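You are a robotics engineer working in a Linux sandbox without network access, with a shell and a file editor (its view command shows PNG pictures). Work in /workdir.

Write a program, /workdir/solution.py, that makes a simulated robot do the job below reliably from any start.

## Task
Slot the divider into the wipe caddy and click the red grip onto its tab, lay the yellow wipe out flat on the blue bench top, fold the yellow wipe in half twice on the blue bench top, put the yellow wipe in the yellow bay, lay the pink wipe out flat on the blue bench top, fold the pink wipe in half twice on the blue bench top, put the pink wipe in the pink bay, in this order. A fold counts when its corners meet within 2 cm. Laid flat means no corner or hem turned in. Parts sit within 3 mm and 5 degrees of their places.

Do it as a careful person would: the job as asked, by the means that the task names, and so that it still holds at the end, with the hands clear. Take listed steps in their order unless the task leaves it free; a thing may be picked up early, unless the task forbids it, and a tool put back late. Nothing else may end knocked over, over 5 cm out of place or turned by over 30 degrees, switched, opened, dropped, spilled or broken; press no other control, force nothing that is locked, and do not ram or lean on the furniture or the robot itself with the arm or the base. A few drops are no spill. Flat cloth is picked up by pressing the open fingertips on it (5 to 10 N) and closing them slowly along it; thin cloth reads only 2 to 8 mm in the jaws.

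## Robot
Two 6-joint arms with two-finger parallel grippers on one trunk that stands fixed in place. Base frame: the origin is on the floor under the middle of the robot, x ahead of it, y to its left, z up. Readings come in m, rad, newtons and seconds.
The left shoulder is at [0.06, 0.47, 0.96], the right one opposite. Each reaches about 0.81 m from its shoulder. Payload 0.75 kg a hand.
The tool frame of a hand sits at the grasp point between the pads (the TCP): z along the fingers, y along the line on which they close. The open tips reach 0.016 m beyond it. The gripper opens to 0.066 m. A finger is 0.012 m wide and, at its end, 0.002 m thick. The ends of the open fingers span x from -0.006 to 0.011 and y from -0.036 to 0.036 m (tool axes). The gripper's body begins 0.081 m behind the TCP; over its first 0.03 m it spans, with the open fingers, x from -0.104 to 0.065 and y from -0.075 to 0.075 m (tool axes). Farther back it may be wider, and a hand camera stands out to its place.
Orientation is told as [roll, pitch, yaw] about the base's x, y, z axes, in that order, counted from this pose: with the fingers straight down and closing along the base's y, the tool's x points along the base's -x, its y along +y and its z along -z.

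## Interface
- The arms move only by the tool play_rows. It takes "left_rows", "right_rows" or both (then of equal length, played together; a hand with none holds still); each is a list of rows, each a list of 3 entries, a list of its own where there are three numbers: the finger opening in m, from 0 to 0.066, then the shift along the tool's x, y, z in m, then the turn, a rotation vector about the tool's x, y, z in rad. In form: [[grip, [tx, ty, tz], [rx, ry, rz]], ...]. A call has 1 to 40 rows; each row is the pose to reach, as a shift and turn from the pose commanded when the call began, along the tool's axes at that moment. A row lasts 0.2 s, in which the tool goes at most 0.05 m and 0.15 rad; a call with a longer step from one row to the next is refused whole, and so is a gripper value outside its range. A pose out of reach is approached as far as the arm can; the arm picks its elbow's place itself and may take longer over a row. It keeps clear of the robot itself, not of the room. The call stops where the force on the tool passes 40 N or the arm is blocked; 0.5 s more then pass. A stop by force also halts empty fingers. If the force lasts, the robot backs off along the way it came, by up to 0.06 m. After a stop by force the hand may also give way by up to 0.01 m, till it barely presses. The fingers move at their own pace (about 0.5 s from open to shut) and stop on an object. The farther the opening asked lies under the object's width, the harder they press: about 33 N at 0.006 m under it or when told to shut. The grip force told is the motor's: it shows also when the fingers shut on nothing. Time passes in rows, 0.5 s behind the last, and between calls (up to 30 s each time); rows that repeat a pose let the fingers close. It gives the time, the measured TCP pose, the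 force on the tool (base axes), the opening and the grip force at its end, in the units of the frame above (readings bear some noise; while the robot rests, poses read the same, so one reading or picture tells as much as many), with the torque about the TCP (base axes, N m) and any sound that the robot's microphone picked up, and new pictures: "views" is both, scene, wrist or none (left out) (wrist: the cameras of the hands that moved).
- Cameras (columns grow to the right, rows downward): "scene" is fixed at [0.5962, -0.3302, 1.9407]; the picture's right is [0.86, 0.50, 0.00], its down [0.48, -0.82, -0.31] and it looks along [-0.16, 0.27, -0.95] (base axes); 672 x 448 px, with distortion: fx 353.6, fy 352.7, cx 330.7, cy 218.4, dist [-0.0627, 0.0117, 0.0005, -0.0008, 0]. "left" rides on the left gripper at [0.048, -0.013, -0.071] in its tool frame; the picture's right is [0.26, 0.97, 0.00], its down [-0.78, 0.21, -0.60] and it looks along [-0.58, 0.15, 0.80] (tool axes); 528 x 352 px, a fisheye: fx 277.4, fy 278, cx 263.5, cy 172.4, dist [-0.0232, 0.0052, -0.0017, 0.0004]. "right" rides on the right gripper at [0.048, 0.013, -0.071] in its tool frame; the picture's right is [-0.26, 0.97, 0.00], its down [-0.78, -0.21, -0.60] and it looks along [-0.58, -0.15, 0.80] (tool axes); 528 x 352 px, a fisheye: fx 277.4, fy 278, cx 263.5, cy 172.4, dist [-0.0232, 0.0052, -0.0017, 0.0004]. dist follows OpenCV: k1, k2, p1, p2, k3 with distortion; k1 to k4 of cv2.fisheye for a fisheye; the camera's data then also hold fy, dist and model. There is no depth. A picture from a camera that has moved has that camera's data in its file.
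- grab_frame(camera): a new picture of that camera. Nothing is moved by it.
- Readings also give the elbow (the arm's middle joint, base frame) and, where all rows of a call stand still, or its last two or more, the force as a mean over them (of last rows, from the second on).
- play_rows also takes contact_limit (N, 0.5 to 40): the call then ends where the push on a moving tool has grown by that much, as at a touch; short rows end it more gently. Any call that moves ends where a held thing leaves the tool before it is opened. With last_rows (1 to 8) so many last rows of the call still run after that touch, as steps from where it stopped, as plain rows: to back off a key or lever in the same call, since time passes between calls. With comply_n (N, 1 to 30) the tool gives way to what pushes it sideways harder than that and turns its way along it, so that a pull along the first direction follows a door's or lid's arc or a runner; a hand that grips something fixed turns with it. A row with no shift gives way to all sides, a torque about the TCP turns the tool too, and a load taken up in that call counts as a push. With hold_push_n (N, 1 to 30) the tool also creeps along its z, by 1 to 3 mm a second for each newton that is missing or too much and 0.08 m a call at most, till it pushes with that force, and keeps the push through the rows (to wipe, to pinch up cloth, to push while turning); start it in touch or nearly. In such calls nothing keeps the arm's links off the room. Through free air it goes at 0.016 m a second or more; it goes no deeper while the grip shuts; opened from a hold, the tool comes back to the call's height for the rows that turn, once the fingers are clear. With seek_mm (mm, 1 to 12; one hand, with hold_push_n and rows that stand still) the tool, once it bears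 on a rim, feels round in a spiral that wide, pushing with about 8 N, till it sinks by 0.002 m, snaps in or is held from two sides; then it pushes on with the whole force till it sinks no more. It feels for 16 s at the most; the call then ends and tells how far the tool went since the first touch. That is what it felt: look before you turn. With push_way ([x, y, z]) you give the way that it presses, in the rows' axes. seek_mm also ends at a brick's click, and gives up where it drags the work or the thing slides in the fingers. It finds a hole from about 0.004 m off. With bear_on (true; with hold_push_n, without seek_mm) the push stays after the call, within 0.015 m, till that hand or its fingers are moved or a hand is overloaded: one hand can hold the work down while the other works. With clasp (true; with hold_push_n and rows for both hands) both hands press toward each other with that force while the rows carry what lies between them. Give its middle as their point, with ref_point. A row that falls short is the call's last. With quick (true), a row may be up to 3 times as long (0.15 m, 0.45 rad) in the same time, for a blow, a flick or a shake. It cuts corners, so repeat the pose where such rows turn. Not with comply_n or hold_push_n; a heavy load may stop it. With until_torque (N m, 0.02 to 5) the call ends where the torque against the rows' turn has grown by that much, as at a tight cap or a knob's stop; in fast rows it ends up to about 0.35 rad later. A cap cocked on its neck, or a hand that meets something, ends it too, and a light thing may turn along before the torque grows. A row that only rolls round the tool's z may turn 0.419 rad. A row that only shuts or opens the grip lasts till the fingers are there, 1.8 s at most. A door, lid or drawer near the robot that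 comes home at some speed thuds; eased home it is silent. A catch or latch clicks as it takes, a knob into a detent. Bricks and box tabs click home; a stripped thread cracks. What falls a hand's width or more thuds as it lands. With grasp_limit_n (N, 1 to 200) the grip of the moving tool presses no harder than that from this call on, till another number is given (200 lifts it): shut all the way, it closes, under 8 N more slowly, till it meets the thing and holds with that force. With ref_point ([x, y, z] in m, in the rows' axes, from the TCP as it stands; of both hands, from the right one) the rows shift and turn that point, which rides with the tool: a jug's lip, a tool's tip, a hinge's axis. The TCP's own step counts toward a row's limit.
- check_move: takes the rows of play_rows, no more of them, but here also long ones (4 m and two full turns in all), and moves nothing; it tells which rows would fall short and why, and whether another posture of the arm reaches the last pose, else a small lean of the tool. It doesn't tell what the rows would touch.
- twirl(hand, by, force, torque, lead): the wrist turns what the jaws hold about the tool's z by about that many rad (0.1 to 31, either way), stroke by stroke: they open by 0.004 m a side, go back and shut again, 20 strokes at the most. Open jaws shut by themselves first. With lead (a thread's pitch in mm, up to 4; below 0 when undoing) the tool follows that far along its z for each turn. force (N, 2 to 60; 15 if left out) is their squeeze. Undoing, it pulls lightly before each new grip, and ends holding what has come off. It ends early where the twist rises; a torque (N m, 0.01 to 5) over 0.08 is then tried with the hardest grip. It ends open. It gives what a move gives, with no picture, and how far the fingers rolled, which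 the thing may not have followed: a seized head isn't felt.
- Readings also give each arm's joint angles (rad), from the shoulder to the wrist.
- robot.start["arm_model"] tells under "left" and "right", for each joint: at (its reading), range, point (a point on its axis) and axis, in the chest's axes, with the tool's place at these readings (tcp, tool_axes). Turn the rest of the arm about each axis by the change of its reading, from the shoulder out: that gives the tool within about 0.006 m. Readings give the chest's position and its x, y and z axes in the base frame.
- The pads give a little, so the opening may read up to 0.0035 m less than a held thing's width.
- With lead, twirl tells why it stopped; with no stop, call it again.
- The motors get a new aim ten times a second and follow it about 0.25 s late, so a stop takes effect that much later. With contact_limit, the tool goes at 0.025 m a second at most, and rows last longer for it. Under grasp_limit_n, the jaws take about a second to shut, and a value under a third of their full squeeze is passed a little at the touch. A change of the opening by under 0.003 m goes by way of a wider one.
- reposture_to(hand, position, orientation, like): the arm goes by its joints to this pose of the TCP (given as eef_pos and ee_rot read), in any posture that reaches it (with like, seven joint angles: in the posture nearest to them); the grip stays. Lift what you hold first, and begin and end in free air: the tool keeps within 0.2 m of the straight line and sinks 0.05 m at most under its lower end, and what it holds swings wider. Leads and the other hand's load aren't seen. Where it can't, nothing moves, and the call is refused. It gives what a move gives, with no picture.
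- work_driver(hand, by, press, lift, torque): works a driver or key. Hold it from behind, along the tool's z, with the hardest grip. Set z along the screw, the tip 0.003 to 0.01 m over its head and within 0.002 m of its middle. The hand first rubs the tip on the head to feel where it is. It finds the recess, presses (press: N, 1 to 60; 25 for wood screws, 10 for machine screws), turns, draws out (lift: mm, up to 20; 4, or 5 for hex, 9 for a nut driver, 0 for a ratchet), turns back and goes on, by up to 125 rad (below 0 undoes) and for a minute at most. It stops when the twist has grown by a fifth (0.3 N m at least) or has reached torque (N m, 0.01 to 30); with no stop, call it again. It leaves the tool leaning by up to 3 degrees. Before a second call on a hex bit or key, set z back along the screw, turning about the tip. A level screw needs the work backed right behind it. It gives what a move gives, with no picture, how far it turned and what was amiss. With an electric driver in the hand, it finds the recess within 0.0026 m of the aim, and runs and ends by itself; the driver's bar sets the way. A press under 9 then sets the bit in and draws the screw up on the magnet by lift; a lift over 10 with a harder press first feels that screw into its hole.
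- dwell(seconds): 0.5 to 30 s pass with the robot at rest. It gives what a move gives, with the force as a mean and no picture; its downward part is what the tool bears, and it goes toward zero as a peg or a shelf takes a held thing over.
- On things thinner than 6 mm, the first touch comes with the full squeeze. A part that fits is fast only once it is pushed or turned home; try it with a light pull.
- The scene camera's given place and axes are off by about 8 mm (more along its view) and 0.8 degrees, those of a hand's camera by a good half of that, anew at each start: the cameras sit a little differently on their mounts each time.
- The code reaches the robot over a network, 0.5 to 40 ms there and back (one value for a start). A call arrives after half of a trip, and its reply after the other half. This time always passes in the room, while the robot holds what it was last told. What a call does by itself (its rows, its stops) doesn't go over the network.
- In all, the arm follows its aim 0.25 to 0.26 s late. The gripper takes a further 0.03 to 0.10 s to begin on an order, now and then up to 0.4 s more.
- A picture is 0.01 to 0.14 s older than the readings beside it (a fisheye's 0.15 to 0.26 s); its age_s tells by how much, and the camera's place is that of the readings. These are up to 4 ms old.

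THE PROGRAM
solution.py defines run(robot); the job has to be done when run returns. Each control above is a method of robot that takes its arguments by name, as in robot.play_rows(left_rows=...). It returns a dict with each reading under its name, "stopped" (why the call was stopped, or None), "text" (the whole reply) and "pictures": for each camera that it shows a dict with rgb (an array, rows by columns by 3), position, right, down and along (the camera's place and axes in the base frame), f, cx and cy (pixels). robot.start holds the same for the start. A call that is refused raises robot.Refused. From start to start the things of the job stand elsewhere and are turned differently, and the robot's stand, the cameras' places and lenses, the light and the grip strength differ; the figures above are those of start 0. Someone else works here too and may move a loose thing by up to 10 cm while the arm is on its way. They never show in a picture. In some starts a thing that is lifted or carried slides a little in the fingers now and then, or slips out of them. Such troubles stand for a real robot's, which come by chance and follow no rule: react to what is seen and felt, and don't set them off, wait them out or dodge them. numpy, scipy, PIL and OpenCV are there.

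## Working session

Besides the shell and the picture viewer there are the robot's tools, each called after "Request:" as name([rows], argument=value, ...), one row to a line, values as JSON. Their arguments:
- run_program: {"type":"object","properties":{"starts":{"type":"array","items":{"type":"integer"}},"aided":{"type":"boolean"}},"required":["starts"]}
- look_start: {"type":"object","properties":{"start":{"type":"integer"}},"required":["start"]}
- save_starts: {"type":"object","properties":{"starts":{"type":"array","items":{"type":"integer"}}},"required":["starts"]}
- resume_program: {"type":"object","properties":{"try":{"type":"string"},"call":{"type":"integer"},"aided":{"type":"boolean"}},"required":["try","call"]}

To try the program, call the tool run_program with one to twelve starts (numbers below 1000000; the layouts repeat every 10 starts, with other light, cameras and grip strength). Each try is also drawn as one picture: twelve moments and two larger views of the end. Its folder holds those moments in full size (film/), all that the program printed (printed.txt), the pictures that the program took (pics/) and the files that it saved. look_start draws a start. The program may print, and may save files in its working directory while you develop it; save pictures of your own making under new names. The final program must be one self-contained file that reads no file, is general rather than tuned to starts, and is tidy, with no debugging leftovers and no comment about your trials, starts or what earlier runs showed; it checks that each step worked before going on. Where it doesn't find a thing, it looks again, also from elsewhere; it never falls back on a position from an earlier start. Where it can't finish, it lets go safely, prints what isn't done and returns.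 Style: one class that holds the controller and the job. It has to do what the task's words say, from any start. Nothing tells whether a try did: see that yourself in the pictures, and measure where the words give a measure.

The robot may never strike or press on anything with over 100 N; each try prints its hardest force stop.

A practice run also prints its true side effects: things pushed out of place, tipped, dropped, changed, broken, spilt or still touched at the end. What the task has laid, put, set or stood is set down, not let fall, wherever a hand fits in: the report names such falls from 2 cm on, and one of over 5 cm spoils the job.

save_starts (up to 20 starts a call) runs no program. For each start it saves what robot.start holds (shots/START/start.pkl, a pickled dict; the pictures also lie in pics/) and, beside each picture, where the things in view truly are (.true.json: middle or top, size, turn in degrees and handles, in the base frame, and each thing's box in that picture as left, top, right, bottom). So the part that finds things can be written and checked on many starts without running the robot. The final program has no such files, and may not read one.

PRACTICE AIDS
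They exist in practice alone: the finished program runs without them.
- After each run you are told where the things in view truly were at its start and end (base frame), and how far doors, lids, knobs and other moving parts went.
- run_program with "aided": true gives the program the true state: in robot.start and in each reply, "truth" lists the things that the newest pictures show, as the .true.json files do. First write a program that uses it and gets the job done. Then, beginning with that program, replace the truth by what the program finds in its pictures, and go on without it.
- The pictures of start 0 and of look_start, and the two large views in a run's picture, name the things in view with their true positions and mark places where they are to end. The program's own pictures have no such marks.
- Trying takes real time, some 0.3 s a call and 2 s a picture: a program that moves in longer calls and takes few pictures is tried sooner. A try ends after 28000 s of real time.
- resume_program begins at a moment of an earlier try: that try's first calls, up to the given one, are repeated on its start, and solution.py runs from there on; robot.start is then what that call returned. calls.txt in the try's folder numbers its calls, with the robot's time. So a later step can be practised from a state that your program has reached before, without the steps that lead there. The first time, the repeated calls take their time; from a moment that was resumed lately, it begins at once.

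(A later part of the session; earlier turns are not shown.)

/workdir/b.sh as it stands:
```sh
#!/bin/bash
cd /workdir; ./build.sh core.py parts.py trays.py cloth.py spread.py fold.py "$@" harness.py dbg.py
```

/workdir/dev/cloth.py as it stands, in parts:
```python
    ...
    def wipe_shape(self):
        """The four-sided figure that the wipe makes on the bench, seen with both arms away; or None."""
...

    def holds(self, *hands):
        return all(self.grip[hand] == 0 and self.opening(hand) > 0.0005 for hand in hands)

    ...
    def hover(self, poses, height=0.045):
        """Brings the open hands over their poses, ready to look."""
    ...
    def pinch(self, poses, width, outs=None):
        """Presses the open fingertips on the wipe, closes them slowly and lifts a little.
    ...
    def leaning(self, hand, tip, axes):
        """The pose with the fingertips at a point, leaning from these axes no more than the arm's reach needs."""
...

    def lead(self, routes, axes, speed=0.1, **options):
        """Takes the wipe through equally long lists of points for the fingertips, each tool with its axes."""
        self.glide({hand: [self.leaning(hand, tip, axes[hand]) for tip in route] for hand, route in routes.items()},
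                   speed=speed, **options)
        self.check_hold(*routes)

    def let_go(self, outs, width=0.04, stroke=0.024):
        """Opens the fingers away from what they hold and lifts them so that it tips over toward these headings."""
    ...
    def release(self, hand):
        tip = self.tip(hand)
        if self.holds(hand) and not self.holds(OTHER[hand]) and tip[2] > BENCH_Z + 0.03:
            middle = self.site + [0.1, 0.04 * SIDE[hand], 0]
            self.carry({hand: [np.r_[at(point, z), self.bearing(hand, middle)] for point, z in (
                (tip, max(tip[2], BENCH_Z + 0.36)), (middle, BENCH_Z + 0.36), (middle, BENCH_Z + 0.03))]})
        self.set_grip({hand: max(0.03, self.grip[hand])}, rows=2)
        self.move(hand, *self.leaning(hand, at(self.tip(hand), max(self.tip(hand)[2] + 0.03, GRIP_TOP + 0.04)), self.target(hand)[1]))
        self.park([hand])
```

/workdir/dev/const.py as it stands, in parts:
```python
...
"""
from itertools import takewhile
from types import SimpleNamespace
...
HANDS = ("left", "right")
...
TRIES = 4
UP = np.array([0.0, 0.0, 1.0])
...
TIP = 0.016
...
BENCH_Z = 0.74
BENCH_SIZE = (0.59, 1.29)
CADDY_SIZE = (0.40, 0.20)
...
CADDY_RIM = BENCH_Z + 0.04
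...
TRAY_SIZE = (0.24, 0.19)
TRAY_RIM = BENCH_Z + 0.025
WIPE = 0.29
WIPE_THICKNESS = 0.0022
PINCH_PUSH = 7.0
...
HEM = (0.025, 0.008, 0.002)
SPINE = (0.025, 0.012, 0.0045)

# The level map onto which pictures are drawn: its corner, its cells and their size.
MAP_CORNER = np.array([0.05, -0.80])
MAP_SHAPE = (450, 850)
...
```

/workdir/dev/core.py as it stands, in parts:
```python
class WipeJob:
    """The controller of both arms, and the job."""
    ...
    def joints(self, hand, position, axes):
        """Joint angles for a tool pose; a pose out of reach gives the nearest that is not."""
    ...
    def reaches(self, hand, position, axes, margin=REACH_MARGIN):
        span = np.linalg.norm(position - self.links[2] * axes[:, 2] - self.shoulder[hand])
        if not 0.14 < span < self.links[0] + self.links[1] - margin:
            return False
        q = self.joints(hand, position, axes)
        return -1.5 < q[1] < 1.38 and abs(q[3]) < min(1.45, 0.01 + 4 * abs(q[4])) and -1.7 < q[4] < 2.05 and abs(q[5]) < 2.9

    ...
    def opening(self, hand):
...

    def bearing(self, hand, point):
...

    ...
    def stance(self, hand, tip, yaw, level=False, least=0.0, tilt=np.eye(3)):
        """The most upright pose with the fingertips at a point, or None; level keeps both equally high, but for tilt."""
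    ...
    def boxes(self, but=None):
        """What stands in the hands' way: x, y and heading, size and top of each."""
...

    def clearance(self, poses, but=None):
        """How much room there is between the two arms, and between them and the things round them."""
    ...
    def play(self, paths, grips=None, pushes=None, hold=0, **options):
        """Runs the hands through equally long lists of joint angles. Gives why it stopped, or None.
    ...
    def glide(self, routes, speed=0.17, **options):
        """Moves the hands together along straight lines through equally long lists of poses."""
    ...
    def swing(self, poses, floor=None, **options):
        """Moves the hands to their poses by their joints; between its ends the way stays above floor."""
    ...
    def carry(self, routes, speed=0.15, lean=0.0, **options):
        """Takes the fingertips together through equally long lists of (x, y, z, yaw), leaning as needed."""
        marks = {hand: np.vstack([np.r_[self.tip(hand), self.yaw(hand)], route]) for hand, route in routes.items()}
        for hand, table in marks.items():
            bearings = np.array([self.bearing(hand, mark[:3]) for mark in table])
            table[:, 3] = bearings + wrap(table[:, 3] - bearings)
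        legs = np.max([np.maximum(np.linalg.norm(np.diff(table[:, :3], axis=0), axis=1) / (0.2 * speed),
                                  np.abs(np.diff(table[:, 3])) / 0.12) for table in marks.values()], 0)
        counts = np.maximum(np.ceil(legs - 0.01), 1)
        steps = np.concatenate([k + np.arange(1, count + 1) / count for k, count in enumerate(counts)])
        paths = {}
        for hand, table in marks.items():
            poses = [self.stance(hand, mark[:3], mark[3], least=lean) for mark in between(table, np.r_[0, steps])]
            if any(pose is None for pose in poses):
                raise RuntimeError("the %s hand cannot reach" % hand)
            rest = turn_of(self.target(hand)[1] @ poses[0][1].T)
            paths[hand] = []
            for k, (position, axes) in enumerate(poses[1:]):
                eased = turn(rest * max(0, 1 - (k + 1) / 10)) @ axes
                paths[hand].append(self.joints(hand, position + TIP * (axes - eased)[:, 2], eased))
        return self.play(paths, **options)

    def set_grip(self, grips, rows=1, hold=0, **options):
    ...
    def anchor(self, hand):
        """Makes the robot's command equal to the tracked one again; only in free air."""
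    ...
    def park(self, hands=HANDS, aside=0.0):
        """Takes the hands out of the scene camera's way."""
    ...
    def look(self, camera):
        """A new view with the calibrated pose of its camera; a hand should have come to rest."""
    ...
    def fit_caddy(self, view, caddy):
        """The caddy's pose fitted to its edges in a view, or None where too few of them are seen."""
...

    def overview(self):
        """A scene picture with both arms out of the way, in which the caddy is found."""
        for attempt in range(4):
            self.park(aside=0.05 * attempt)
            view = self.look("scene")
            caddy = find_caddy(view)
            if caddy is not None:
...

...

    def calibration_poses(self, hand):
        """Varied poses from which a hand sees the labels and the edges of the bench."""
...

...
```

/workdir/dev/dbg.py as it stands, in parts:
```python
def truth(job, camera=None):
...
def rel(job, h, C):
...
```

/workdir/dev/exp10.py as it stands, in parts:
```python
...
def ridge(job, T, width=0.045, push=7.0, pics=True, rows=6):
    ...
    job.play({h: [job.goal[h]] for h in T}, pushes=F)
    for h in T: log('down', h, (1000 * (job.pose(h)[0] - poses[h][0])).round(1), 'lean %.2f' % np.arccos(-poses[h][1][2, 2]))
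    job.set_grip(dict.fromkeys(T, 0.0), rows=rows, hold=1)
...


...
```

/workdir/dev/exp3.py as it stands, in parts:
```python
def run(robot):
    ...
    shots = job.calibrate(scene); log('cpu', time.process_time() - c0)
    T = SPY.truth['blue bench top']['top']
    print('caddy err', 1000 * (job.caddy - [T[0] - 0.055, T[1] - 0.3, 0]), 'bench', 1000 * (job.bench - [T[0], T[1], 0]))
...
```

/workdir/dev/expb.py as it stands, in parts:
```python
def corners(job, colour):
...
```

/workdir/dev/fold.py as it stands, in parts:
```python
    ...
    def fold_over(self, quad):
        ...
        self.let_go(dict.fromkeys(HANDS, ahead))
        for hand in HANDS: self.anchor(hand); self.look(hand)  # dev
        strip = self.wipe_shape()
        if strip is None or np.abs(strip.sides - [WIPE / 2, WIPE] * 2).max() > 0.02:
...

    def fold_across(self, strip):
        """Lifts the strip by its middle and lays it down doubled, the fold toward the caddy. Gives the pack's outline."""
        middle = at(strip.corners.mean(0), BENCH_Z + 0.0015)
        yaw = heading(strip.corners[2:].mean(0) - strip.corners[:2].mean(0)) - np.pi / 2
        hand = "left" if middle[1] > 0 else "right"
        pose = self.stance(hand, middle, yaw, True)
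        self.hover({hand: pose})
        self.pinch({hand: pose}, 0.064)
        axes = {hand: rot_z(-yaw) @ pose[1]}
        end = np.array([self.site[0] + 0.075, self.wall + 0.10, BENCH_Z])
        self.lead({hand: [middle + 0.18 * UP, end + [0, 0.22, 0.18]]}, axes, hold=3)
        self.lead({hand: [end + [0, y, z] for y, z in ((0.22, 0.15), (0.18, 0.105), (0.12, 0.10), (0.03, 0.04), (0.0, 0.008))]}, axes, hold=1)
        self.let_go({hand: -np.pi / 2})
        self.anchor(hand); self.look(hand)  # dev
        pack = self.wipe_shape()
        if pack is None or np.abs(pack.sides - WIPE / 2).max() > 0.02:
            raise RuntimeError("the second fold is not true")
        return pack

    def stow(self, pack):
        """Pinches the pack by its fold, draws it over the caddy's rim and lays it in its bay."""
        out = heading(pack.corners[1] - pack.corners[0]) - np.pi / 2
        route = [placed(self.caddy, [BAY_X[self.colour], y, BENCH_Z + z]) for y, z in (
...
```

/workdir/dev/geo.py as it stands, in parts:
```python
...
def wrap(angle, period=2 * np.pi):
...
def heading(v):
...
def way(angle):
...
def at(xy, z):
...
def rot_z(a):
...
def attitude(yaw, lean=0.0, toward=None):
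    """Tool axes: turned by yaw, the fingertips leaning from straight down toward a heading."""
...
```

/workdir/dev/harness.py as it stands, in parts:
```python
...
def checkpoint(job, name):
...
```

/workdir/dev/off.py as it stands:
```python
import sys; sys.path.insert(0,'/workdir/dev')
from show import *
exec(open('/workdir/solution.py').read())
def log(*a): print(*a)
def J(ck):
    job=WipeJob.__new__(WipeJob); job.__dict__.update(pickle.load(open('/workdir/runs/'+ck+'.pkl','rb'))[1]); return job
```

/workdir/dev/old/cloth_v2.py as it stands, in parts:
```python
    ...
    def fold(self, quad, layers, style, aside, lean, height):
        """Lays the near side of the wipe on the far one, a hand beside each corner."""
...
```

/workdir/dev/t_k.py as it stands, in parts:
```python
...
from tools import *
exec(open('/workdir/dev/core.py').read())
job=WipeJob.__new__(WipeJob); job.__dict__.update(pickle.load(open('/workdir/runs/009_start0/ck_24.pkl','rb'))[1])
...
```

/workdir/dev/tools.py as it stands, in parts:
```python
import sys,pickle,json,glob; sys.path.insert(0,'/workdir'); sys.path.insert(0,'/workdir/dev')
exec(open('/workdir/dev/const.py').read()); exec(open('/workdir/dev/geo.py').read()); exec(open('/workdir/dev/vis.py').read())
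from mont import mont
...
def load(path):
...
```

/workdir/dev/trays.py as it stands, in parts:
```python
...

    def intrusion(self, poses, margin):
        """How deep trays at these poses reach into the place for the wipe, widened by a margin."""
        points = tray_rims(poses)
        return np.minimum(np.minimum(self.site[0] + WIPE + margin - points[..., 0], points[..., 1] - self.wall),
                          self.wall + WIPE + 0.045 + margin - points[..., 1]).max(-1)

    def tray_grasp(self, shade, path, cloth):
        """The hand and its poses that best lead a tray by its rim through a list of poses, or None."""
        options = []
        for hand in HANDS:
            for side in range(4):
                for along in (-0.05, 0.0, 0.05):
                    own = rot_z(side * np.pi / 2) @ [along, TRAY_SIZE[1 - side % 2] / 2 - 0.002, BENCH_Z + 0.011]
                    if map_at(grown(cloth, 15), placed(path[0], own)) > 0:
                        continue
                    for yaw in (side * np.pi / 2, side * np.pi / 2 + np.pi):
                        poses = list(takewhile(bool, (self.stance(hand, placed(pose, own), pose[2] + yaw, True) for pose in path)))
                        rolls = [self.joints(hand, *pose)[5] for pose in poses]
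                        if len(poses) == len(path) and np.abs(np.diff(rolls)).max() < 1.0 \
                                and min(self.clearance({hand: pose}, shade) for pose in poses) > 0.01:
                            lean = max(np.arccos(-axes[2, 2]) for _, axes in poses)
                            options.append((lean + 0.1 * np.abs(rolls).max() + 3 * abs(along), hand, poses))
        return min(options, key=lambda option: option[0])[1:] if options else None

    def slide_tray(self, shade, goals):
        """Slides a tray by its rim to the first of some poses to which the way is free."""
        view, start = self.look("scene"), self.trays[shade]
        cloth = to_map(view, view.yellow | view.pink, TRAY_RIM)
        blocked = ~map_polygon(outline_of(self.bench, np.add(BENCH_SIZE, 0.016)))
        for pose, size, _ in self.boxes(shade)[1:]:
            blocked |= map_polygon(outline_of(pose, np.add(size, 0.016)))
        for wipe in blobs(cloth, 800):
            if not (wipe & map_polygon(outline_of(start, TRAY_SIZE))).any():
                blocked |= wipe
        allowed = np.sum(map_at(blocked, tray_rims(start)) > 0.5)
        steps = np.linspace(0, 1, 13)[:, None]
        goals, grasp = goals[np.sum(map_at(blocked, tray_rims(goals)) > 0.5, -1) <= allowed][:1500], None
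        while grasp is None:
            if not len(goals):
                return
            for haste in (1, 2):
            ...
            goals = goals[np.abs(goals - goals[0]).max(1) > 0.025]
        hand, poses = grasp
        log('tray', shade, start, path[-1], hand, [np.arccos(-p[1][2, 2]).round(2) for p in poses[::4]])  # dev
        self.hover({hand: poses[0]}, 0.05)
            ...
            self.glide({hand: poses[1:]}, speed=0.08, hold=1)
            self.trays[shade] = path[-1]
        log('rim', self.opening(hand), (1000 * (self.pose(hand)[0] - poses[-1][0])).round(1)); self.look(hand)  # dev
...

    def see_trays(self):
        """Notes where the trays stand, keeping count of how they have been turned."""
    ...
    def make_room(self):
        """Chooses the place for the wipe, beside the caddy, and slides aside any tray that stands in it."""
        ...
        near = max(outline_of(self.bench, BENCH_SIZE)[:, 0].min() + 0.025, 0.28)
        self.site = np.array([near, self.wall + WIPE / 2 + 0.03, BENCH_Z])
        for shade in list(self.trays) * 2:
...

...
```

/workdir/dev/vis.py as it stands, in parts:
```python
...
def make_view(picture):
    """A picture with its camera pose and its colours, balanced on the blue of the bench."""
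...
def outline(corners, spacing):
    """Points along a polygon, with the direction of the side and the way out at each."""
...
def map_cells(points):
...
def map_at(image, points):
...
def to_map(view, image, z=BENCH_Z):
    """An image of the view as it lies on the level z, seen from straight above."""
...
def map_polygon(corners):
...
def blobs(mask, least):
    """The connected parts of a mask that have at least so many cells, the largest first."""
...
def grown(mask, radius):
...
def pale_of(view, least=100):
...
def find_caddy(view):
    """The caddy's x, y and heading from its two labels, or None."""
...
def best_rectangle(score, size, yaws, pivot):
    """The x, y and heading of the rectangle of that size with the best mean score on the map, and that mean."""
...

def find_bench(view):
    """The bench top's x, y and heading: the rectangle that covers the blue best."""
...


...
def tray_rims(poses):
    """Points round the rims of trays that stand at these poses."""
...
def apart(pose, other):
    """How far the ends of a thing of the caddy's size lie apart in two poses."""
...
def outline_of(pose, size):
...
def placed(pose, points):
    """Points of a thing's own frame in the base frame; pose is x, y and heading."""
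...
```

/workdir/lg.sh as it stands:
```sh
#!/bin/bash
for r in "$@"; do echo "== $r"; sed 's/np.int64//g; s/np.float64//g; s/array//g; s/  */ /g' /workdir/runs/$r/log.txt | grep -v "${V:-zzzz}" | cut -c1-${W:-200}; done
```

```bash
cd /workdir; cat dev/show.py; python3 - <<'E'
import json,glob
for s in range(10):
    f=glob.glob('/workdir/shots/%d/**/*scene*.true.json'%s,recursive=True)[0]
    d=json.load(open(f)); d=d if isinstance(d,list) else d.get('things',d)
    print(s,[(t['name'][:12],[round(x,2) for x in t.get('centre',t.get('top',[0,0]))[:2]],round(t.get('yaw',0) or 0)) for t in d if any(k in t['name'] for k in ('tray','wipe','rest','bench'))])
E
```

```text
import sys,os; sys.path.insert(0,'/workdir/dev')
from tools import *
def D(f):
    d=pickle.load(open(f,'rb')); v=make_view(d['lens']); v.place,v.axes=d['place'],d['axes']; v.d=d; return v
def crop_scene(v,im,s=1):
    b=v.d['bench']; P=placed(b,[[-0.33,-0.35,0.74],[0.3,-0.35,0.74],[0.3,0.62,0.74],[-0.33,0.62,0.74]])
    return im
def top(v,z=BENCH_Z,x=(0.15,0.85),y=(-0.35,0.7),px=0.002):
    xs=np.arange(x[1],x[0],-px); ys=np.arange(y[1],y[0],-px)
    P=np.stack(list(np.meshgrid(xs,ys,indexing='ij'))+[np.full((len(xs),len(ys)),z)],-1)
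    q=project(v,P).astype(np.float32)
    return cv2.remap(bgr(v),q,None,cv2.INTER_CUBIC)
if __name__=='__main__':
    # show.py run cols scale sel...
    run,cols,scale=sys.argv[1],int(sys.argv[2]),float(sys.argv[3])
    fs=sorted(glob.glob('/workdir/runs/%s/dbg/*.pkl'%run))
    fs=[f for f in fs if f.split('_')[-1][:-4] in('scene','left','right')]
    sel=sys.argv[4:]
    def ok(n):
        for s in sel:
            if '-' in s:
                a,b=s.split('-')
                if int(a)<=n<=int(b or 99999): return True
            elif int(s)==n: return True
    ims=[]
    for f in fs:
        n=int(f.split('/')[-1].split('_')[0])
        if not ok(n) or ('scene' in f and 'w' in os.environ.get('ONLY','')): continue
        v=D(f)
        im=top(v) if 'scene' in f else bgr(v)
        im=cv2.resize(im,(528,352)); text(im,f.split('/')[-1][:-4]); ims.append(im)
    mont(ims,cols,'/workdir/v/m.png',scale)
0 [('yellow wipe', [0.34, 0.4], 0), ('blue bench t', [0.51, 0.05], -90), ('pink wipe', [0.57, 0.41], 0), ('white wash t', [0.35, 0.35], -92), ('divider rest', [0.62, -0.43], -16)]
1 [('yellow wipe', [0.34, 0.4], 0), ('blue bench t', [0.51, 0.05], -90), ('pink wipe', [0.57, 0.41], 0), ('wipe caddy', [0.46, -0.25], -90), ('white wash t', [0.34, 0.41], -81), ('black wash t', [0.5, 0.06], -142)]
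2 [('yellow wipe', [0.39, 0.46], 0), ('blue bench t', [0.56, 0.1], -90), ('pink wipe', [0.62, 0.46], 0), ('white wash t', [0.4, 0.48], -102), ('black wash t', [0.47, 0.1], -10), ('wipe caddy', [0.51, -0.2], -90)]
3 [('yellow wipe', [0.34, 0.39], 0), ('blue bench t', [0.51, 0.05], -90), ('pink wipe', [0.57, 0.41], 0), ('white wash t', [0.34, 0.38], -99), ('wipe caddy', [0.46, -0.25], -90), ('black wash t', [0.59, 0.3], -84)]
4 [('yellow wipe', [0.29, 0.36], 0), ('blue bench t', [0.46, 0.0], -90), ('pink wipe', [0.52, 0.36], 0), ('wipe caddy', [0.41, -0.3], -90), ('black wash t', [0.54, 0.3], -78), ('white wash t', [0.3, 0.41], -92), ('divider rest', [0.58, -0.48], 24)]
5 [('yellow wipe', [0.39, 0.41], 0), ('blue bench t', [0.56, 0.05], -90), ('pink wipe', [0.61, 0.42], 0), ('white wash t', [0.4, 0.37], -93), ('black wash t', [0.71, 0.3], -81)]
6 [('yellow wipe', [0.34, 0.4], 0), ('blue bench t', [0.51, 0.05], -90), ('pink wipe', [0.57, 0.42], 0), ('wipe caddy', [0.46, -0.25], -90), ('black wash t', [0.58, 0.3], -91), ('white wash t', [0.35, 0.43], -88)]
7 [('yellow wipe', [0.34, 0.41], 0), ('blue bench t', [0.51, 0.05], -90), ('pink wipe', [0.56, 0.41], 0), ('white wash t', [0.35, 0.43], -85), ('black wash t', [0.67, 0.3], -83)]
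8 [('yellow wipe', [0.39, 0.51], 0), ('blue bench t', [0.56, 0.15], -90), ('pink wipe', [0.62, 0.51], 0), ('white wash t', [0.4, 0.55], -90), ('black wash t', [0.64, 0.43], -96)]
9 [('yellow wipe', [0.34, 0.4], 0), ('blue bench t', [0.51, 0.05], -90), ('pink wipe', [0.57, 0.41], 0), ('white wash t', [0.35, 0.47], -75), ('black wash t', [0.64, 0.04], 163), ('divider rest', [0.58, -0.41], 16)]
```

View /workdir/start0/pics/000_scene.png

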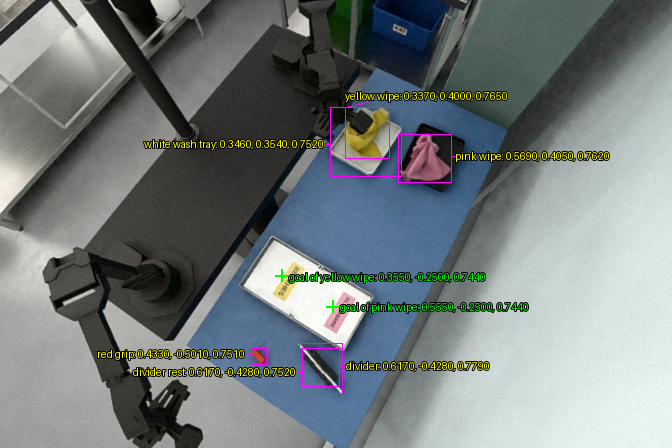

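```bash
cd /workdir; cp -r dev old/dev_050; cat dev/t_tray.py; grep -h "tray\|rim" runs/050_start{1,2,6}/log.txt | sed 's/np.float64//g; s/array//g; s/  */ /g' | cut -c1-220 | head -30; cat build.sh
```

```text
exec(open('/workdir/dev/off.py').read())
import time
class Stop(Exception): pass
for s in range(10):
    st=pickle.load(open(f'/workdir/shots/{s}/start.pkl','rb'))
    job=WipeJob(SimpleNamespace(start=st))
    t=json.load(open(glob.glob(f'/workdir/shots/{s}/**/*scene*.true.json',recursive=True)[0])); t=t if isinstance(t,list) else t.get('things',t)
    T={x['name']:x for x in t}
    view=make_view(st['pictures']['scene']); job.bench=find_bench(view); job.caddy=np.r_[job.bench[:2]+[-0.055,-0.3],0]
    job.trays={k.split()[0]:np.r_[v['centre'][:2],np.radians(v['yaw'])] for k,v in T.items() if 'tray' in k}
    job.see_trays=lambda:None; job.look=lambda c:view
    def hover(*a): raise Stop
    job.hover=hover; t0=time.time(); print(s,end=' ')
    try: job.make_room(); print('nothing',{k:job.intrusion(p,0.012).round(3) for k,p in job.trays.items()})
    except Stop: print('   time %.1f'%(time.time()-t0))
[26 58s 65r] trays {'white': ([ 0.3445, 0.4087, -1.3963]), 'black': ([0.4992, 0.0572, 0.6632])} {'white wash tray': ([0.343, 0.409, 0.752], -81.0), 'black wash tray': ([0.498, 0.059, 0.752], -142.0)}
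[27 58s 66r] tray black [0.4992 0.0572 0.6632] [0.7142 0.0572 1.5666] left [(0.0), (0.12), (0.26), (0.48)]
[32 68s 77r] rim 0.0036 [-2.9 -0.8 -5.4]
[34 71s 81r] rim 0.0036 [-2.1 1.1 -3.5]
[39 79s 91r] trays {'white': ([ 0.3445, 0.4089, -1.3963]), 'black': ([0.7094, 0.0575, 1.5708])} {'white wash tray': ([0.343, 0.409, 0.752], -81.0), 'black wash tray': ([0.709, 0.058, 0.752], -90.0)}
[26 58s 66r] trays {'white': ([0.4 , 0.4807, 1.3614]), 'black': ([ 0.4706, 0.0978, -0.1745])} {'white wash tray': ([0.399, 0.481, 0.752], -102.0), 'black wash tray': ([0.465, 0.099, 0.752], -10.0)}
[27 58s 68r] tray black [ 0.4706 0.0978 -0.1745] [ 0.7256 0.0978 -1.5703] left [(0.0), (0.0), (0.0), (0.42)]
[32 69s 77r] rim 0.0036 [-0.5 -0.3 -0.9]
[34 75s 87r] rim 0.0036 [-3. -7.3 1.5]
[39 83s 99r] trays {'white': ([0.4001, 0.4806, 1.3614]), 'black': ([ 0.7217, 0.0888, -1.6057])} {'white wash tray': ([0.399, 0.481, 0.752], -102.0), 'black wash tray': ([0.716, 0.089, 0.752], -91.0)}
 File "solution.py", line 1231, in put_trays_back
 self.see_trays()
 File "solution.py", line 1207, in see_trays
 for shade, pose in find_trays(self.survey(), self.bench, self.caddy).items():
[26 58s 66r] trays {'white': ([ 0.349 , 0.4268, -1.5359]), 'black': ([ 0.5823, 0.3055, -1.5708])} {'black wash tray': ([0.58, 0.304, 0.752], -91.0), 'white wash tray': ([0.351, 0.427, 0.752], -88.0)}
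[27 58s 67r] tray black [ 0.5823 0.3055 -1.5708] [ 0.5823 0.3555 -1.5708] left [(0.06), (0.02), (0.0), (0.0)]
[32 68s 77r] rim 0.0035 [-3.4 -1.7 -6.7]
[34 72s 91r] rim 0.0035 [-3.8 -3.3 -7. ]
[39 79s 102r] trays {'white': ([ 0.3489, 0.4268, -1.5359]), 'black': ([ 0.5814, 0.3524, -1.5708])} {'black wash tray': ([0.58, 0.352, 0.752], -91.0), 'white wash tray': ([0.351, 0.427, 0.752], -88.0)}
#!/bin/bash
cd /workdir/dev; cat const.py geo.py vis.py shape.py pvis.py "$@" > ../solution.py; python3 -c "import ast;ast.parse(open('/workdir/solution.py').read())"cp: cannot create directory 'old/dev_050': No such file or directory
```

```bash
cd /workdir; ls -d dev/old old 2>/dev/null; mkdir -p bak; cp -r dev bak/dev_050
python3 - <<'E'
import re
p='/workdir/dev/trays.py'; s=open(p).read()
a=s.index('    def intrusion'); b=s.index('        hand, poses = grasp')
s=s[:a]+'''    def intrusion(self, poses, margin):
        """How deep trays at these poses reach into the place for the wipe, widened by a margin."""
        points = tray_rims(poses)
        return np.minimum(np.minimum(self.site[0] + WIPE + margin - points[..., 0], points[..., 1] - self.wall),
                          self.site[1] + WIPE / 2 + margin - points[..., 1]).max(-1)

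    def tray_grasps(self, shade, cloth):
        """The ways to take a tray by its rim, the best first: the hand, and its pose in the tray's own frame."""
        options, near_cloth = [], grown(cloth, 15)
        for hand, side, along, flip, lean in product(HANDS, range(4), np.linspace(-0.07, 0.07, 5), (0, np.pi), np.linspace(-0.75, 0.75, 7)):
            tip = rot_z(side * np.pi / 2) @ [along, TRAY_SIZE[1 - side % 2] / 2 - 0.002, BENCH_Z + 0.012]
            axes = attitude(side * np.pi / 2 + flip, lean)
            grasp = hand, tip - TIP * axes[:, 2], axes
            if map_at(near_cloth, placed(self.trays[shade], tip)) == 0 and self.tray_poses(shade, grasp, [self.trays[shade]]):
                options.append((abs(lean) + 3 * abs(along), grasp))
        return [grasp for _, grasp in sorted(options, key=lambda option: option[0])]

    def tray_poses(self, shade, grasp, path):
        """The poses of a hand that leads a tray through a list of poses, or None where it cannot."""
        hand, position, axes = grasp
        poses = [(placed(pose, position), rot_z(pose[2]) @ axes) for pose in path]
        if all(self.reaches(hand, *pose) for pose in poses[::-1]) and all(self.clearance({hand: pose}, shade) > 0.01 for pose in poses) \\
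                and np.all(np.abs(np.diff([self.joints(hand, *pose)[5] for pose in poses])) < 1.0):
            return poses
        return None

    def tray_way(self, shade, goals):
        """The way to the first of some poses to which a tray can be slid: a hand, its poses and the goal; or None."""
        view, start = self.look("scene"), self.trays[shade]
        cloth = to_map(view, view.yellow | view.pink, TRAY_RIM)
        blocked = ~map_polygon(outline_of(self.bench + [OVERHANG / 2, 0, 0], np.add(BENCH_SIZE, [OVERHANG, 0])))
        for pose, size, _ in self.boxes(shade)[1:]:
            blocked |= map_polygon(outline_of(pose, np.add(size, 0.016)))
        for wipe in blobs(cloth, 800):
            if not (wipe & map_polygon(outline_of(start, TRAY_SIZE))).any():
                blocked |= wipe

        def touches(poses):
            return np.sum(map_at(blocked, tray_rims(poses)) > 0.5, -1)

        grasps, steps = self.tray_grasps(shade, cloth), np.linspace(0, 1, 13)[:, None]
        goals = goals[touches(goals) <= touches(start)][:3000]
        while len(goals):
            paths = [start + np.minimum(steps * [1, 1, haste], 1) * (goals[0] - start) for haste in (1, 2)]
            for path, grasp in product([path for path in paths if touches(path).max() <= touches(start)], grasps):
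                poses = self.tray_poses(shade, grasp, path)
                if poses:
                    return grasp[0], poses, goals[0]
            goals = goals[np.abs(goals - goals[0]).max(1) > 0.015]
        return None

    def slide_tray(self, shade, goals):
        """Slides a tray by its rim to the first of some poses to which the way is free."""
        plan = self.tray_way(shade, goals)
        if plan is None:
            return
        hand, poses, goal = plan
'''+s[b+len('        hand, poses = grasp\n'):]
s=s.replace("log('tray', shade, start, path[-1], hand, [np.arccos(-p[1][2, 2]).round(2) for p in poses[::4]])","log('tray', shade, self.trays[shade], goal, hand, np.arccos(-poses[0][1][2, 2]).round(2))")
s=s.replace("self.trays[shade] = path[-1]","self.trays[shade] = goal")
a=s.index('        self.site = np.array([near')
s=s[:a]+'''        self.site = np.array([near, self.wall + WIPE / 2 + 0.04, BENCH_Z])
        for shade in list(self.trays) * 3:
            pose = self.trays[shade]
            if self.intrusion(pose, 0.03) > 0:
                self.homes.setdefault(shade, pose)
                square = wrap(self.bench[2] - pose[2], np.pi / 2)
                moves = np.array(list(product(np.arange(0, 0.4, 0.005), np.arange(-0.05, 0.35, 0.01),
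                                              (0.0, square, square - np.pi / 2, square + np.pi / 2))))
                beyond = tray_rims(pose + moves)[..., 0].max(-1) - self.bench[0] - BENCH_SIZE[0] / 2
                cost = 30 * np.maximum(self.intrusion(pose + moves, 0.05), 0) + 5 * np.maximum(beyond, 0) \\
                    + np.linalg.norm(moves * [1, 1, 0.1], axis=1)
                self.slide_tray(shade, pose + moves[np.argsort(cost)])

    def put_trays_back(self):
        """Slides the trays back to where they stood, in as many legs as it takes."""
        shares = np.array(sorted(product(np.linspace(1, 0, 5), repeat=2), key=lambda share: -sum(share))[:-1])[:, [0, 0, 1]]
        for shade, home in reversed(self.homes.items()):
            self.see_trays()
            for _ in range(TRIES):
                if apart(self.trays[shade], home) > 0.025:
                    self.slide_tray(shade, self.trays[shade] + shares * (home - self.trays[shade]))
            if apart(self.trays[shade], home) > 0.045:
                raise RuntimeError("the %s tray is not back in its place" % shade)
'''
open(p,'w').write(s)
p='/workdir/dev/const.py'; s=open(p).read()
s=s.replace('from itertools import takewhile','from contextlib import suppress\nfrom itertools import product').replace('TRAY_RIM = BENCH_Z + 0.025\n','TRAY_RIM = BENCH_Z + 0.025\nOVERHANG = 0.055\n')
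open(p,'w').write(s)
p='/workdir/dev/core.py'; s=open(p).read()
s=s.replace('q[1] < 1.38','q[1] < 1.33')
open(p,'w').write(s)
E
cat > dev/t_tray.py <<'E'
exec(open('/workdir/dev/off.py').read())
import time
for s in range(10):
    st=pickle.load(open(f'/workdir/shots/{s}/start.pkl','rb'))
    job=WipeJob(SimpleNamespace(start=st))
    t=json.load(open(glob.glob(f'/workdir/shots/{s}/**/*scene*.true.json',recursive=True)[0])); t=t if isinstance(t,list) else t.get('things',t)
    T={x['name']:x for x in t}
    view=make_view(st['pictures']['scene']); job.bench=find_bench(view); job.bench=np.r_[T['blue bench top']['centre'][:2],0] if 'blue bench top' in T else job.bench; job.caddy=np.r_[job.bench[:2]+[-0.055,-0.3],0]
    job.trays={k.split()[0]:np.r_[v['centre'][:2],np.radians(v['yaw'])] for k,v in T.items() if 'tray' in k}
    job.see_trays=lambda:None; job.look=lambda c:view
    def slide(shade,goals):
        plan=job.tray_way(shade,goals)
        if plan is None: print('   none',shade); return
        print('   ',shade,job.trays[shade].round(3),'->',plan[2].round(3),plan[0],'lean %.2f'%np.arccos(-plan[1][0][1][2,2]),'intr %.3f'%job.intrusion(plan[2],0.0),'over %.3f'%(tray_rims(plan[2])[:,0].max()-job.bench[0]-0.295))
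        job.trays[shade]=plan[2]
    job.slide_tray=slide; t0=time.time(); print(s)
    job.make_room()
    view.yellow[:]=False; view.pink[:]=False
    try: job.put_trays_back()
    except RuntimeError as e: print(e)
    print('   time %.1f'%(time.time()-t0))
E
./b.sh; python3 dev/t_tray.py
```

```text
dev/oldTraceback (most recent call last):
  File "/workdir/dev/t_tray.py", line 8, in <module>
    view=make_view(st['pictures']['scene']); job.bench=find_bench(view); job.bench=np.r_[T['blue bench top']['centre'][:2],0] if 'blue bench top' in T else job.bench; job.caddy=np.r_[job.bench[:2]+[-0.055,-0.3],0]
                                                                                         ~~~~~~~~~~~~~~~~~~~^^^^^^^^^^
KeyError: 'centre'
```

```bash
cd /workdir; sed -i "s/job.bench=np.r_\[T\['blue bench top'\]\['centre'\]\[:2\],0\]/job.bench=np.r_[T['blue bench top']['top'][:2],0]/" dev/t_tray.py; python3 dev/t_tray.py
```

```text
0
   time 0.0
1
    black [ 0.498  0.059 -2.478] -> [ 0.718  0.059 -1.571] left lean 0.50 intr -0.053 over 0.008
    black [ 0.718  0.059 -1.571] -> [ 0.498  0.059 -2.478] left lean 0.50 intr 0.160 over -0.164
   time 0.3
2
    black [ 0.465  0.099 -0.175] -> [ 0.725  0.099 -1.571] left lean 0.50 intr -0.050 over -0.035
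    black [ 0.725  0.099 -1.571] -> [ 0.465  0.099 -0.175] left lean 0.50 intr 0.157 over -0.258
   time 0.3
3
    black [ 0.593  0.298 -1.466] -> [ 0.593  0.358 -1.466] left lean 0.00 intr -0.050 over -0.107
    black [ 0.593  0.358 -1.466] -> [ 0.593  0.298 -1.466] left lean 0.00 intr 0.010 over -0.107
   time 0.3
4
   time 0.0
5
   time 0.0
6
    black [ 0.58   0.304 -1.588] -> [ 0.58   0.354 -1.588] left lean 0.00 intr -0.053 over -0.128
    black [ 0.58   0.354 -1.588] -> [ 0.58   0.304 -1.588] left lean 0.00 intr -0.004 over -0.128
   time 0.3
7
    black [ 0.67   0.303 -1.449] -> [ 0.67   0.353 -1.571] left lean 0.00 intr -0.053 over -0.040
    black [ 0.67   0.353 -1.571] -> [ 0.67   0.303 -1.449] left lean 0.00 intr -0.019 over -0.028
   time 0.3
8
   time 0.0
9
    black [0.643 0.042 2.845] -> [0.738 0.102 3.142] left lean 0.50 intr -0.048 over 0.053
    black [0.738 0.102 3.142] -> [0.643 0.042 2.845] left lean 0.50 intr 0.065 over -0.024
   time 0.9
```

```bash
cd /workdir; python3 - <<'E'
p='/workdir/dev/core.py'; s=open(p).read()
a=s.index('    def overview'); b=s.index('    def calibration_poses')
s=s[:a]+'''    def overview(self, known=None):
        """A scene picture with both arms out of the way, and the caddy's pose in it.

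        Once wipes cover its labels, the caddy is looked for round its known pose."""
        for attempt in range(TRIES):
            self.park(aside=0.05 * attempt)
            view = self.look("scene")
            caddy = find_caddy(view)
            if known is not None:
                fitted = self.fit_caddy(view, follow_caddy(view, known, self.bench) if caddy is None else caddy)
                caddy = caddy if fitted is None else fitted
            if caddy is not None:
                return view, caddy
        raise RuntimeError("the caddy was not found")

    def survey(self):
        """Takes an overview and notes the caddy's place if it has been moved."""
        view, caddy = self.overview(self.caddy)
        if apart(caddy, self.caddy) > 0.003:
            self.caddy = caddy
        return view

'''+s[b:]
s=s.replace('''                paths[hand].append(self.joints(hand, position + TIP * (axes - eased)[:, 2], eased))
        return self.play(paths, **options)''','''                paths[hand].append(self.joints(hand, position + TIP * (axes - eased)[:, 2], eased))
        if self.play(paths, **options):
            raise RuntimeError("the move was stopped")''')
open(p,'w').write(s)
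p='/workdir/dev/vis.py'; s=open(p).read()
s=s.replace('''def find_bench(view):''','''def follow_caddy(view, known, bench):
    """The pose of the rectangle of the caddy's size that covers least of the blue, near a known pose."""
    near = map_polygon(outline_of(known, np.add(CADDY_SIZE, 0.24))) & map_polygon(outline_of(bench, BENCH_SIZE))
    score = np.where(to_map(view, view.blue, CADDY_RIM), -1.0, 0.3 + 0.7 * to_map(view, pale_of(view), CADDY_RIM))
    return best_rectangle(score * near, CADDY_SIZE, known[2] + np.radians(np.arange(-30, 31, 2)), map_cells(known))[0]


def find_bench(view):''')
open(p,'w').write(s)

p='/workdir/dev/cloth.py'; s=open(p).read()
s=s.replace('self.opening(hand) > 0.0005','self.opening(hand) > 0.001')
s=s.replace('''        self.glide({hand: [self.leaning(hand, tip, axes[hand]) for tip in route] for hand, route in routes.items()},
                   speed=speed, **options)
''','''        if self.glide({hand: [self.leaning(hand, tip, axes[hand]) for tip in route] for hand, route in routes.items()},
                      speed=speed, **options):
            raise RuntimeError("the move was stopped")
''')
s=s.replace('''            self.carry({hand: [np.r_[at(point, z), self.bearing(hand, middle)] for point, z in (
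                (tip, max(tip[2], BENCH_Z + 0.36)), (middle, BENCH_Z + 0.36), (middle, BENCH_Z + 0.03))]})
''','''            with suppress(RuntimeError):
                self.carry({hand: [np.r_[at(point, z), self.bearing(hand, middle)] for point, z in (
                    (tip, max(tip[2], BENCH_Z + 0.36)), (middle, BENCH_Z + 0.36), (middle, BENCH_Z + 0.03))]})
''')
open(p,'w').write(s)

p='/workdir/dev/fold.py'; s=open(p).read()
a=s.index('    def fold_across'); b=s.index('        self.anchor(hand); self.look(hand)  # dev\n        pack')
s=s[:a]+'''    def fold_across(self, strip):
        """Lifts the strip by its middle and lays it down doubled, the fold toward the caddy. Gives the pack's outline.

        Its ends are drawn over the rim of the empty white tray, so that they trail and cannot turn under."""
        middle = at(strip.corners.mean(0), BENCH_Z + 0.0015)
        yaw = heading(strip.corners[2:].mean(0) - strip.corners[:2].mean(0)) - np.pi / 2
        hand, tray = "left", self.trays["white"]
        pose = self.stance(hand, middle, yaw, True)
        self.hover({hand: pose})
        self.pinch({hand: pose}, 0.064)
        square = wrap(tray[2], np.pi / 2)
        ahead = way(square - np.pi / 2)
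        rim = at(tray, BENCH_Z) + np.max((outline_of(tray, TRAY_SIZE) - at(tray, BENCH_Z)) @ ahead) * ahead
        axes = {hand: rot_z(square - yaw) @ pose[1]}
        self.lead({hand: [middle + 0.2 * UP, rim - 0.07 * ahead + 0.2 * UP]}, axes, hold=3)
        log('hang', rel(self, hand, truth(self, 'scene')))  # dev
        self.lead({hand: [rim + past * ahead + z * UP for past, z in COMB]}, axes)
        log('combed', rel(self, hand, truth(self, 'scene')))  # dev
        end = np.array([self.site[0] + 0.075, self.wall + 0.10, BENCH_Z])
        self.lead({hand: [end + [0, 0.05, 0.03], end + [0, 0, 0.008]]}, {hand: rot_z(-yaw) @ pose[1]}, hold=1)
        self.let_go({hand: -np.pi / 2})
'''+s[b:]
open(p,'w').write(s)
p='/workdir/dev/const.py'; s=open(p).read()
s=s.replace('SPINE = (0.025, 0.012, 0.0045)\n','SPINE = (0.025, 0.012, 0.0045)\n# The way of the fingertips that draw a hanging strip over a tray\'s rim: how far past the rim, and how high.\nCOMB = ((-0.05, 0.16), (0.0, 0.15), (0.05, 0.12), (0.09, 0.075), (0.13, 0.045), (0.18, 0.035))\n')
open(p,'w').write(s)
E
./b.sh; cat > cmd.txt <<'E'
job.colour='yellow'
job.make_room() if 0 else None
job.see_trays(); job.wall = outline_of(job.caddy, CADDY_SIZE)[:, 1].max()
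strip=job.wipe_shape()
pack=job.fold_across(strip)
job.stow(pack)
job.survey(); log(job.caddy, SPY.truth.get('wipe caddy'))
E
```

```text
(no output)
```

Request:
resume_program(try="050_start1", call=116, aided=true)

```text
start 1: the program ran to its end; ended at 293 s after 35 calls; force stops 0; side effects: wp pink tub was pushed out of place; picture: runs/051_start1/film.png
truly, at the start (base frame, m): divider middle [0.543, -0.45, 0.779], turned 6.0 degrees; red grip middle [0.417, -0.503, 0.751], turned -1.0 degrees; yellow wipe middle [0.339, 0.402, 0.763], its own corners [[0.313, 0.513, 0.745], [0.333, 0.418, 0.745], [0.443, 0.306, 0.77], [0.256, 0.418, 0.745]], 28% lying open; blue bench top top [0.51, 0.05, 0.74], turned -90.0 degrees; yellow bay top [0.355, -0.25, 0.744], turned -90.0 degrees; pink wipe middle [0.567, 0.41, 0.758], its own corners [[0.59, 0.487, 0.741], [0.525, 0.414, 0.741], [0.534, 0.272, 0.744], [0.682, 0.458, 0.741]], 32% lying open; pink bay top [0.555, -0.25, 0.744], turned -90.0 degrees; wipe caddy middle [0.455, -0.25, 0.76], turned -90.0 degrees; white wash tray middle [0.343, 0.409, 0.752], turned -81.0 degrees; black wash tray middle [0.498, 0.059, 0.752], turned -142.0 degrees
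truly, at the end (base frame, m): divider middle [0.543, -0.45, 0.779], turned 6.0 degrees; red grip middle [0.417, -0.503, 0.751], turned -1.0 degrees; yellow wipe middle [0.361, -0.243, 0.749], its own corners [[0.436, -0.18, 0.749], [0.433, -0.185, 0.745], [0.423, -0.159, 0.745], [0.415, -0.158, 0.75]], 27% lying open; blue bench top top [0.51, 0.05, 0.74], turned -90.0 degrees; yellow bay top [0.355, -0.25, 0.744], turned -90.0 degrees; pink wipe middle [0.567, 0.41, 0.758], its own corners [[0.59, 0.487, 0.741], [0.525, 0.414, 0.741], [0.534, 0.272, 0.744], [0.682, 0.458, 0.741]], 32% lying open; pink bay top [0.555, -0.25, 0.744], turned -90.0 degrees; white wash tray middle [0.343, 0.409, 0.752], turned -81.0 degrees; divider rest middle [0.543, -0.45, 0.752], turned 6.0 degrees
```

```bash
cd /workdir; V=CHECKP W=260 ./lg.sh $(ls runs | tail -1)
```

```text
== 051_start1
[0 225s 0r] resumed ['/workdir/runs/050_start1/ck_116.pkl'] ((0.00019999999999997797), '/workdir/runs/050_start1/ck_116.pkl')
[117 225s 1r] fit_caddy 149 149 [ 0.1 0. -1.1]
[117 225s 1r] trays {'white': ([ 0.3445, 0.4065, -1.3963]), 'black': ([0.7094, 0.0575, 1.5708])} {'white wash tray': ([0.343, 0.409, 0.752], -81.0)}
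[118 225s 3r] STATE yellow [[498, 135, 3], [486, -140, 4], [490, -145, 1], [492, 150, 3]] open 0.49 top 25 sides [16, 275, 7, 295] xy 295 3d 295
[118 225s 3r] QUAD ([[345, -144], [493, -147], [503, 147], [366, 142]], 'sides', [149, 294, 137, 287], 'gaps', [6, 5, 11, 1], 'bends', [2, 5, 1, 7])
[121 235s 13r] down {'left': ([-2.6, -2.7, -0.5], (0.08))}
[124 240s 32r] pinched [0.0036]
[126 247s 68r] hang [[28, 50, -119], [46, 11, -123], [40, 10, -139], [23, 23, -139]]
[128 251s 90r] combed [[54, 121, -34], [42, 50, -34], [37, 131, -34], [35, 135, -32]]
[135 264s 122r] STATE yellow [[428, 59, 1], [399, -1, 1], [413, 72, 1], [410, 77, 3]] open 0.26 top 28 sides [26, 67, 74, 6] xy 79 3d 79
[135 264s 122r] QUAD ([[286, -90], [434, -86], [427, 77], [280, 55]], 'sides', [148, 163, 148, 145], 'gaps', [5, 8, 16, 2], 'bends', [2, 3, 2, 1])
[138 273s 131r] down {'right': ([-1.5, -1.5, 1.4], (0.12))}
[141 277s 149r] pinched [0.0025]
[143 280s 161r] hang xy 38 3d 44
[150 293s 192r] STATE yellow [[436, -180, 9], [433, -185, 5], [423, -159, 5], [415, -158, 10]] open 0.27 top 31 sides [30, 7, 28, 9] xy 32 3d 33
[150 293s 192r] QUAD None
[151 293s 194r] Traceback (most recent call last):
 File "solution.py", line 1808, in run
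 exec(open('/workdir/cmd.txt').read(), {**globals(), 'job': job, 'start': start})
 ~~~~^^^^^^^^^^^^^^^^^^^^^^^^^^^^^^^^^^^^^^^^^^^^^^^^^^^^^^^^^^^^^^^^^^^^^^^^^^^^
 File "<string>", line 7, in <module>
 File "solution.py", line 943, in survey
 view, caddy = self.overview(self.caddy)
 ~~~~~~~~~~~~~^^^^^^^^^^^^
 File "solution.py", line 935, in overview
 fitted = self.fit_caddy(view, follow_caddy(view, known, self.bench) if caddy is None else caddy)
 File "solution.py", line 917, in fit_caddy
 edges = furniture_edges(view, caddy, self.bench, reach, bench_too=False)
 File "solution.py", line 453, in furniture_edges
 parts.append((to_rays(view.lens, pixels), own[found], own_alongs[found], np.full(len(found), on_caddy)))
 ~~~~~~~^^^^^^^^^^^^^^^^^^^
 File "solution.py", line 183, in to_rays
 xy = cv2.undistortPoints(flat[:, None], matrix, k)[:, 0]
 ~~~~~~~~~~~~~~~~~~~^^^^^^^^^^^^^^^^^^^^^^^^^^
cv2.error: OpenCV(4.12.0) /io/opencv/modules/calib3d/src/undistort.dispatch.cpp:347: error: (-215:Assertion failed) CV_IS_MAT(_src) && CV_IS_MAT(_dst) && (_src->rows == 1 || _src->cols == 1) && (_dst->rows == 1 || _dst->cols == 1) && _src->cols + _src->rows - 
```

```bash
cd /workdir; sed -i 's/        xy = cv2.undistortPoints(flat\[:, None\], matrix, k)\[:, 0\]/        xy = cv2.undistortPoints(flat[:, None], matrix, k)[:, 0] if len(flat) else flat/' dev/geo.py; C=250,480,70,300 T=yellow python3 dev/multi.py 4 1.6 scene 118-136 051_start1
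```

```text
(no output)
```

View /workdir/v/m.png

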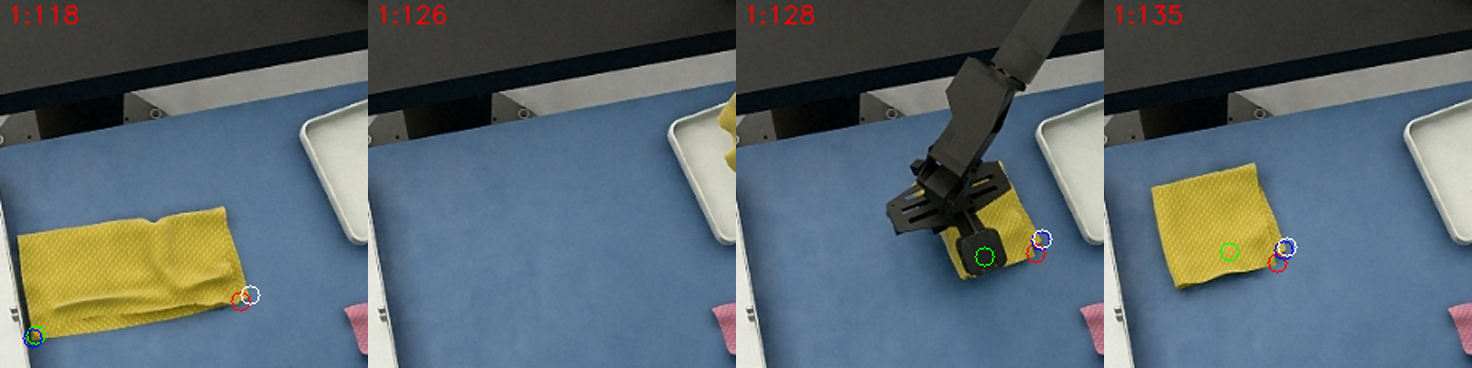

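```bash
cd /workdir; ./b.sh; cat > cmd.txt <<'E'
job.colour='yellow'; self=job
job.see_trays(); job.wall = outline_of(job.caddy, CADDY_SIZE)[:, 1].max()
strip=job.wipe_shape()
middle = at(strip.corners.mean(0), BENCH_Z + 0.0015)
yaw = heading(strip.corners[2:].mean(0) - strip.corners[:2].mean(0)) - np.pi / 2
hand, tray = "left", self.trays["white"]
pose = self.stance(hand, middle, yaw, True)
self.hover({hand: pose})
self.pinch({hand: pose}, 0.064)
square = wrap(tray[2], np.pi / 2)
ahead = way(square - np.pi / 2)
rim = at(tray, BENCH_Z) + np.max((outline_of(tray, TRAY_SIZE) - at(tray, BENCH_Z)) @ ahead) * ahead
axes = {hand: rot_z(square - yaw) @ pose[1]}
self.lead({hand: [middle + 0.2 * UP, rim - 0.07 * ahead + 0.2 * UP]}, axes, hold=3)
ax = attitude(1.0, 1.0)
self.swing({'right': (rim + 0.08*UP + ax @ [0.06, 0, -0.25], ax)}, hold=2)
checkpoint(job,'hang')
self.look('right')
self.park(['right'])
for past,z in COMB:
    self.lead({hand: [rim + past * ahead + z * UP]}, axes, hold=1)
    log(past,z,(1000*(truth(self,'left')-rim)@rot_z(square)).round().astype(int).tolist())
E
```

```text
(no output)
```

Request:
resume_program(try="050_start1", call=116, aided=true)

```text
start 1: the program ran to its end; ended at 274 s after 24 calls; force stops 0; side effects: wp pink tub was pushed out of place; wp yellow is still touched; picture: runs/052_start1/film.png
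truly, at the start (base frame, m): divider middle [0.543, -0.45, 0.779], turned 6.0 degrees; red grip middle [0.417, -0.503, 0.751], turned -1.0 degrees; yellow wipe middle [0.339, 0.402, 0.763], its own corners [[0.313, 0.513, 0.745], [0.333, 0.418, 0.745], [0.443, 0.306, 0.77], [0.256, 0.418, 0.745]], 28% lying open; blue bench top top [0.51, 0.05, 0.74], turned -90.0 degrees; yellow bay top [0.355, -0.25, 0.744], turned -90.0 degrees; pink wipe middle [0.567, 0.41, 0.758], its own corners [[0.59, 0.487, 0.741], [0.525, 0.414, 0.741], [0.534, 0.272, 0.744], [0.682, 0.458, 0.741]], 32% lying open; pink bay top [0.555, -0.25, 0.744], turned -90.0 degrees; wipe caddy middle [0.455, -0.25, 0.76], turned -90.0 degrees; white wash tray middle [0.343, 0.409, 0.752], turned -81.0 degrees; black wash tray middle [0.498, 0.059, 0.752], turned -142.0 degrees
truly, at the end (base frame, m): divider middle [0.543, -0.45, 0.779], turned 6.0 degrees; red grip middle [0.417, -0.503, 0.751], turned -1.0 degrees; yellow wipe middle [0.387, 0.159, 0.756], its own corners [[0.441, 0.239, 0.742], [0.428, 0.207, 0.741], [0.427, 0.253, 0.741], [0.413, 0.253, 0.745]], 24% lying open; blue bench top top [0.51, 0.05, 0.74], turned -90.0 degrees; yellow bay top [0.355, -0.25, 0.744], turned -90.0 degrees; pink wipe middle [0.567, 0.41, 0.758], its own corners [[0.59, 0.487, 0.741], [0.525, 0.414, 0.741], [0.534, 0.272, 0.744], [0.682, 0.458, 0.741]], 32% lying open; pink bay top [0.555, -0.25, 0.744], turned -90.0 degrees; white wash tray middle [0.343, 0.409, 0.752], turned -81.0 degrees; black wash tray middle [0.709, 0.058, 0.752], turned -90.0 degrees; wipe caddy middle [0.455, -0.25, 0.76], turned -90.0 degrees; divider rest middle [0.543, -0.45, 0.752], turned 6.0 degrees
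```

```bash
cd /workdir; R=$(ls runs | tail -1); V='STATE\|QUAD\|trays\|fit_c' W=260 ./lg.sh $R; T=yellow python3 dev/multi.py 4 0.75 left,right 119 $R
```

```text
== 052_start1
[0 225s 0r] resumed ['/workdir/runs/050_start1/ck_116.pkl'] ((0.00019999999999997797), '/workdir/runs/050_start1/ck_116.pkl')
[121 235s 13r] down {'left': ([-3.9, -2.3, -0.2], (0.08))}
[124 245s 41r] pinched [0.0032]
[126 259s 97r] CHECKPOINT hang
[130 268s 125r] -0.05 0.16 [[59, 64, 39], [40, 25, 34], [50, 36, 16], [44, 70, 20]]
[132 269s 130r] 0.0 0.15 [[57, 15, 27], [38, -20, 23], [54, 9, 6], [40, 21, 8]]
[134 270s 136r] 0.05 0.12 [[65, 18, 20], [40, -35, 1], [54, 25, 5], [38, 35, 9]]
[136 272s 143r] 0.09 0.075 [[71, -8, 3], [49, -38, 1], [64, 2, 16], [51, 3, 27]]
[138 273s 152r] 0.13 0.045 [[71, -19, 2], [49, -49, 1], [58, -2, 1], [45, 1, 5]]
[140 274s 161r] 0.18 0.035 [[66, -62, 2], [48, -91, 1], [55, -45, 1], [41, -43, 5]]
```

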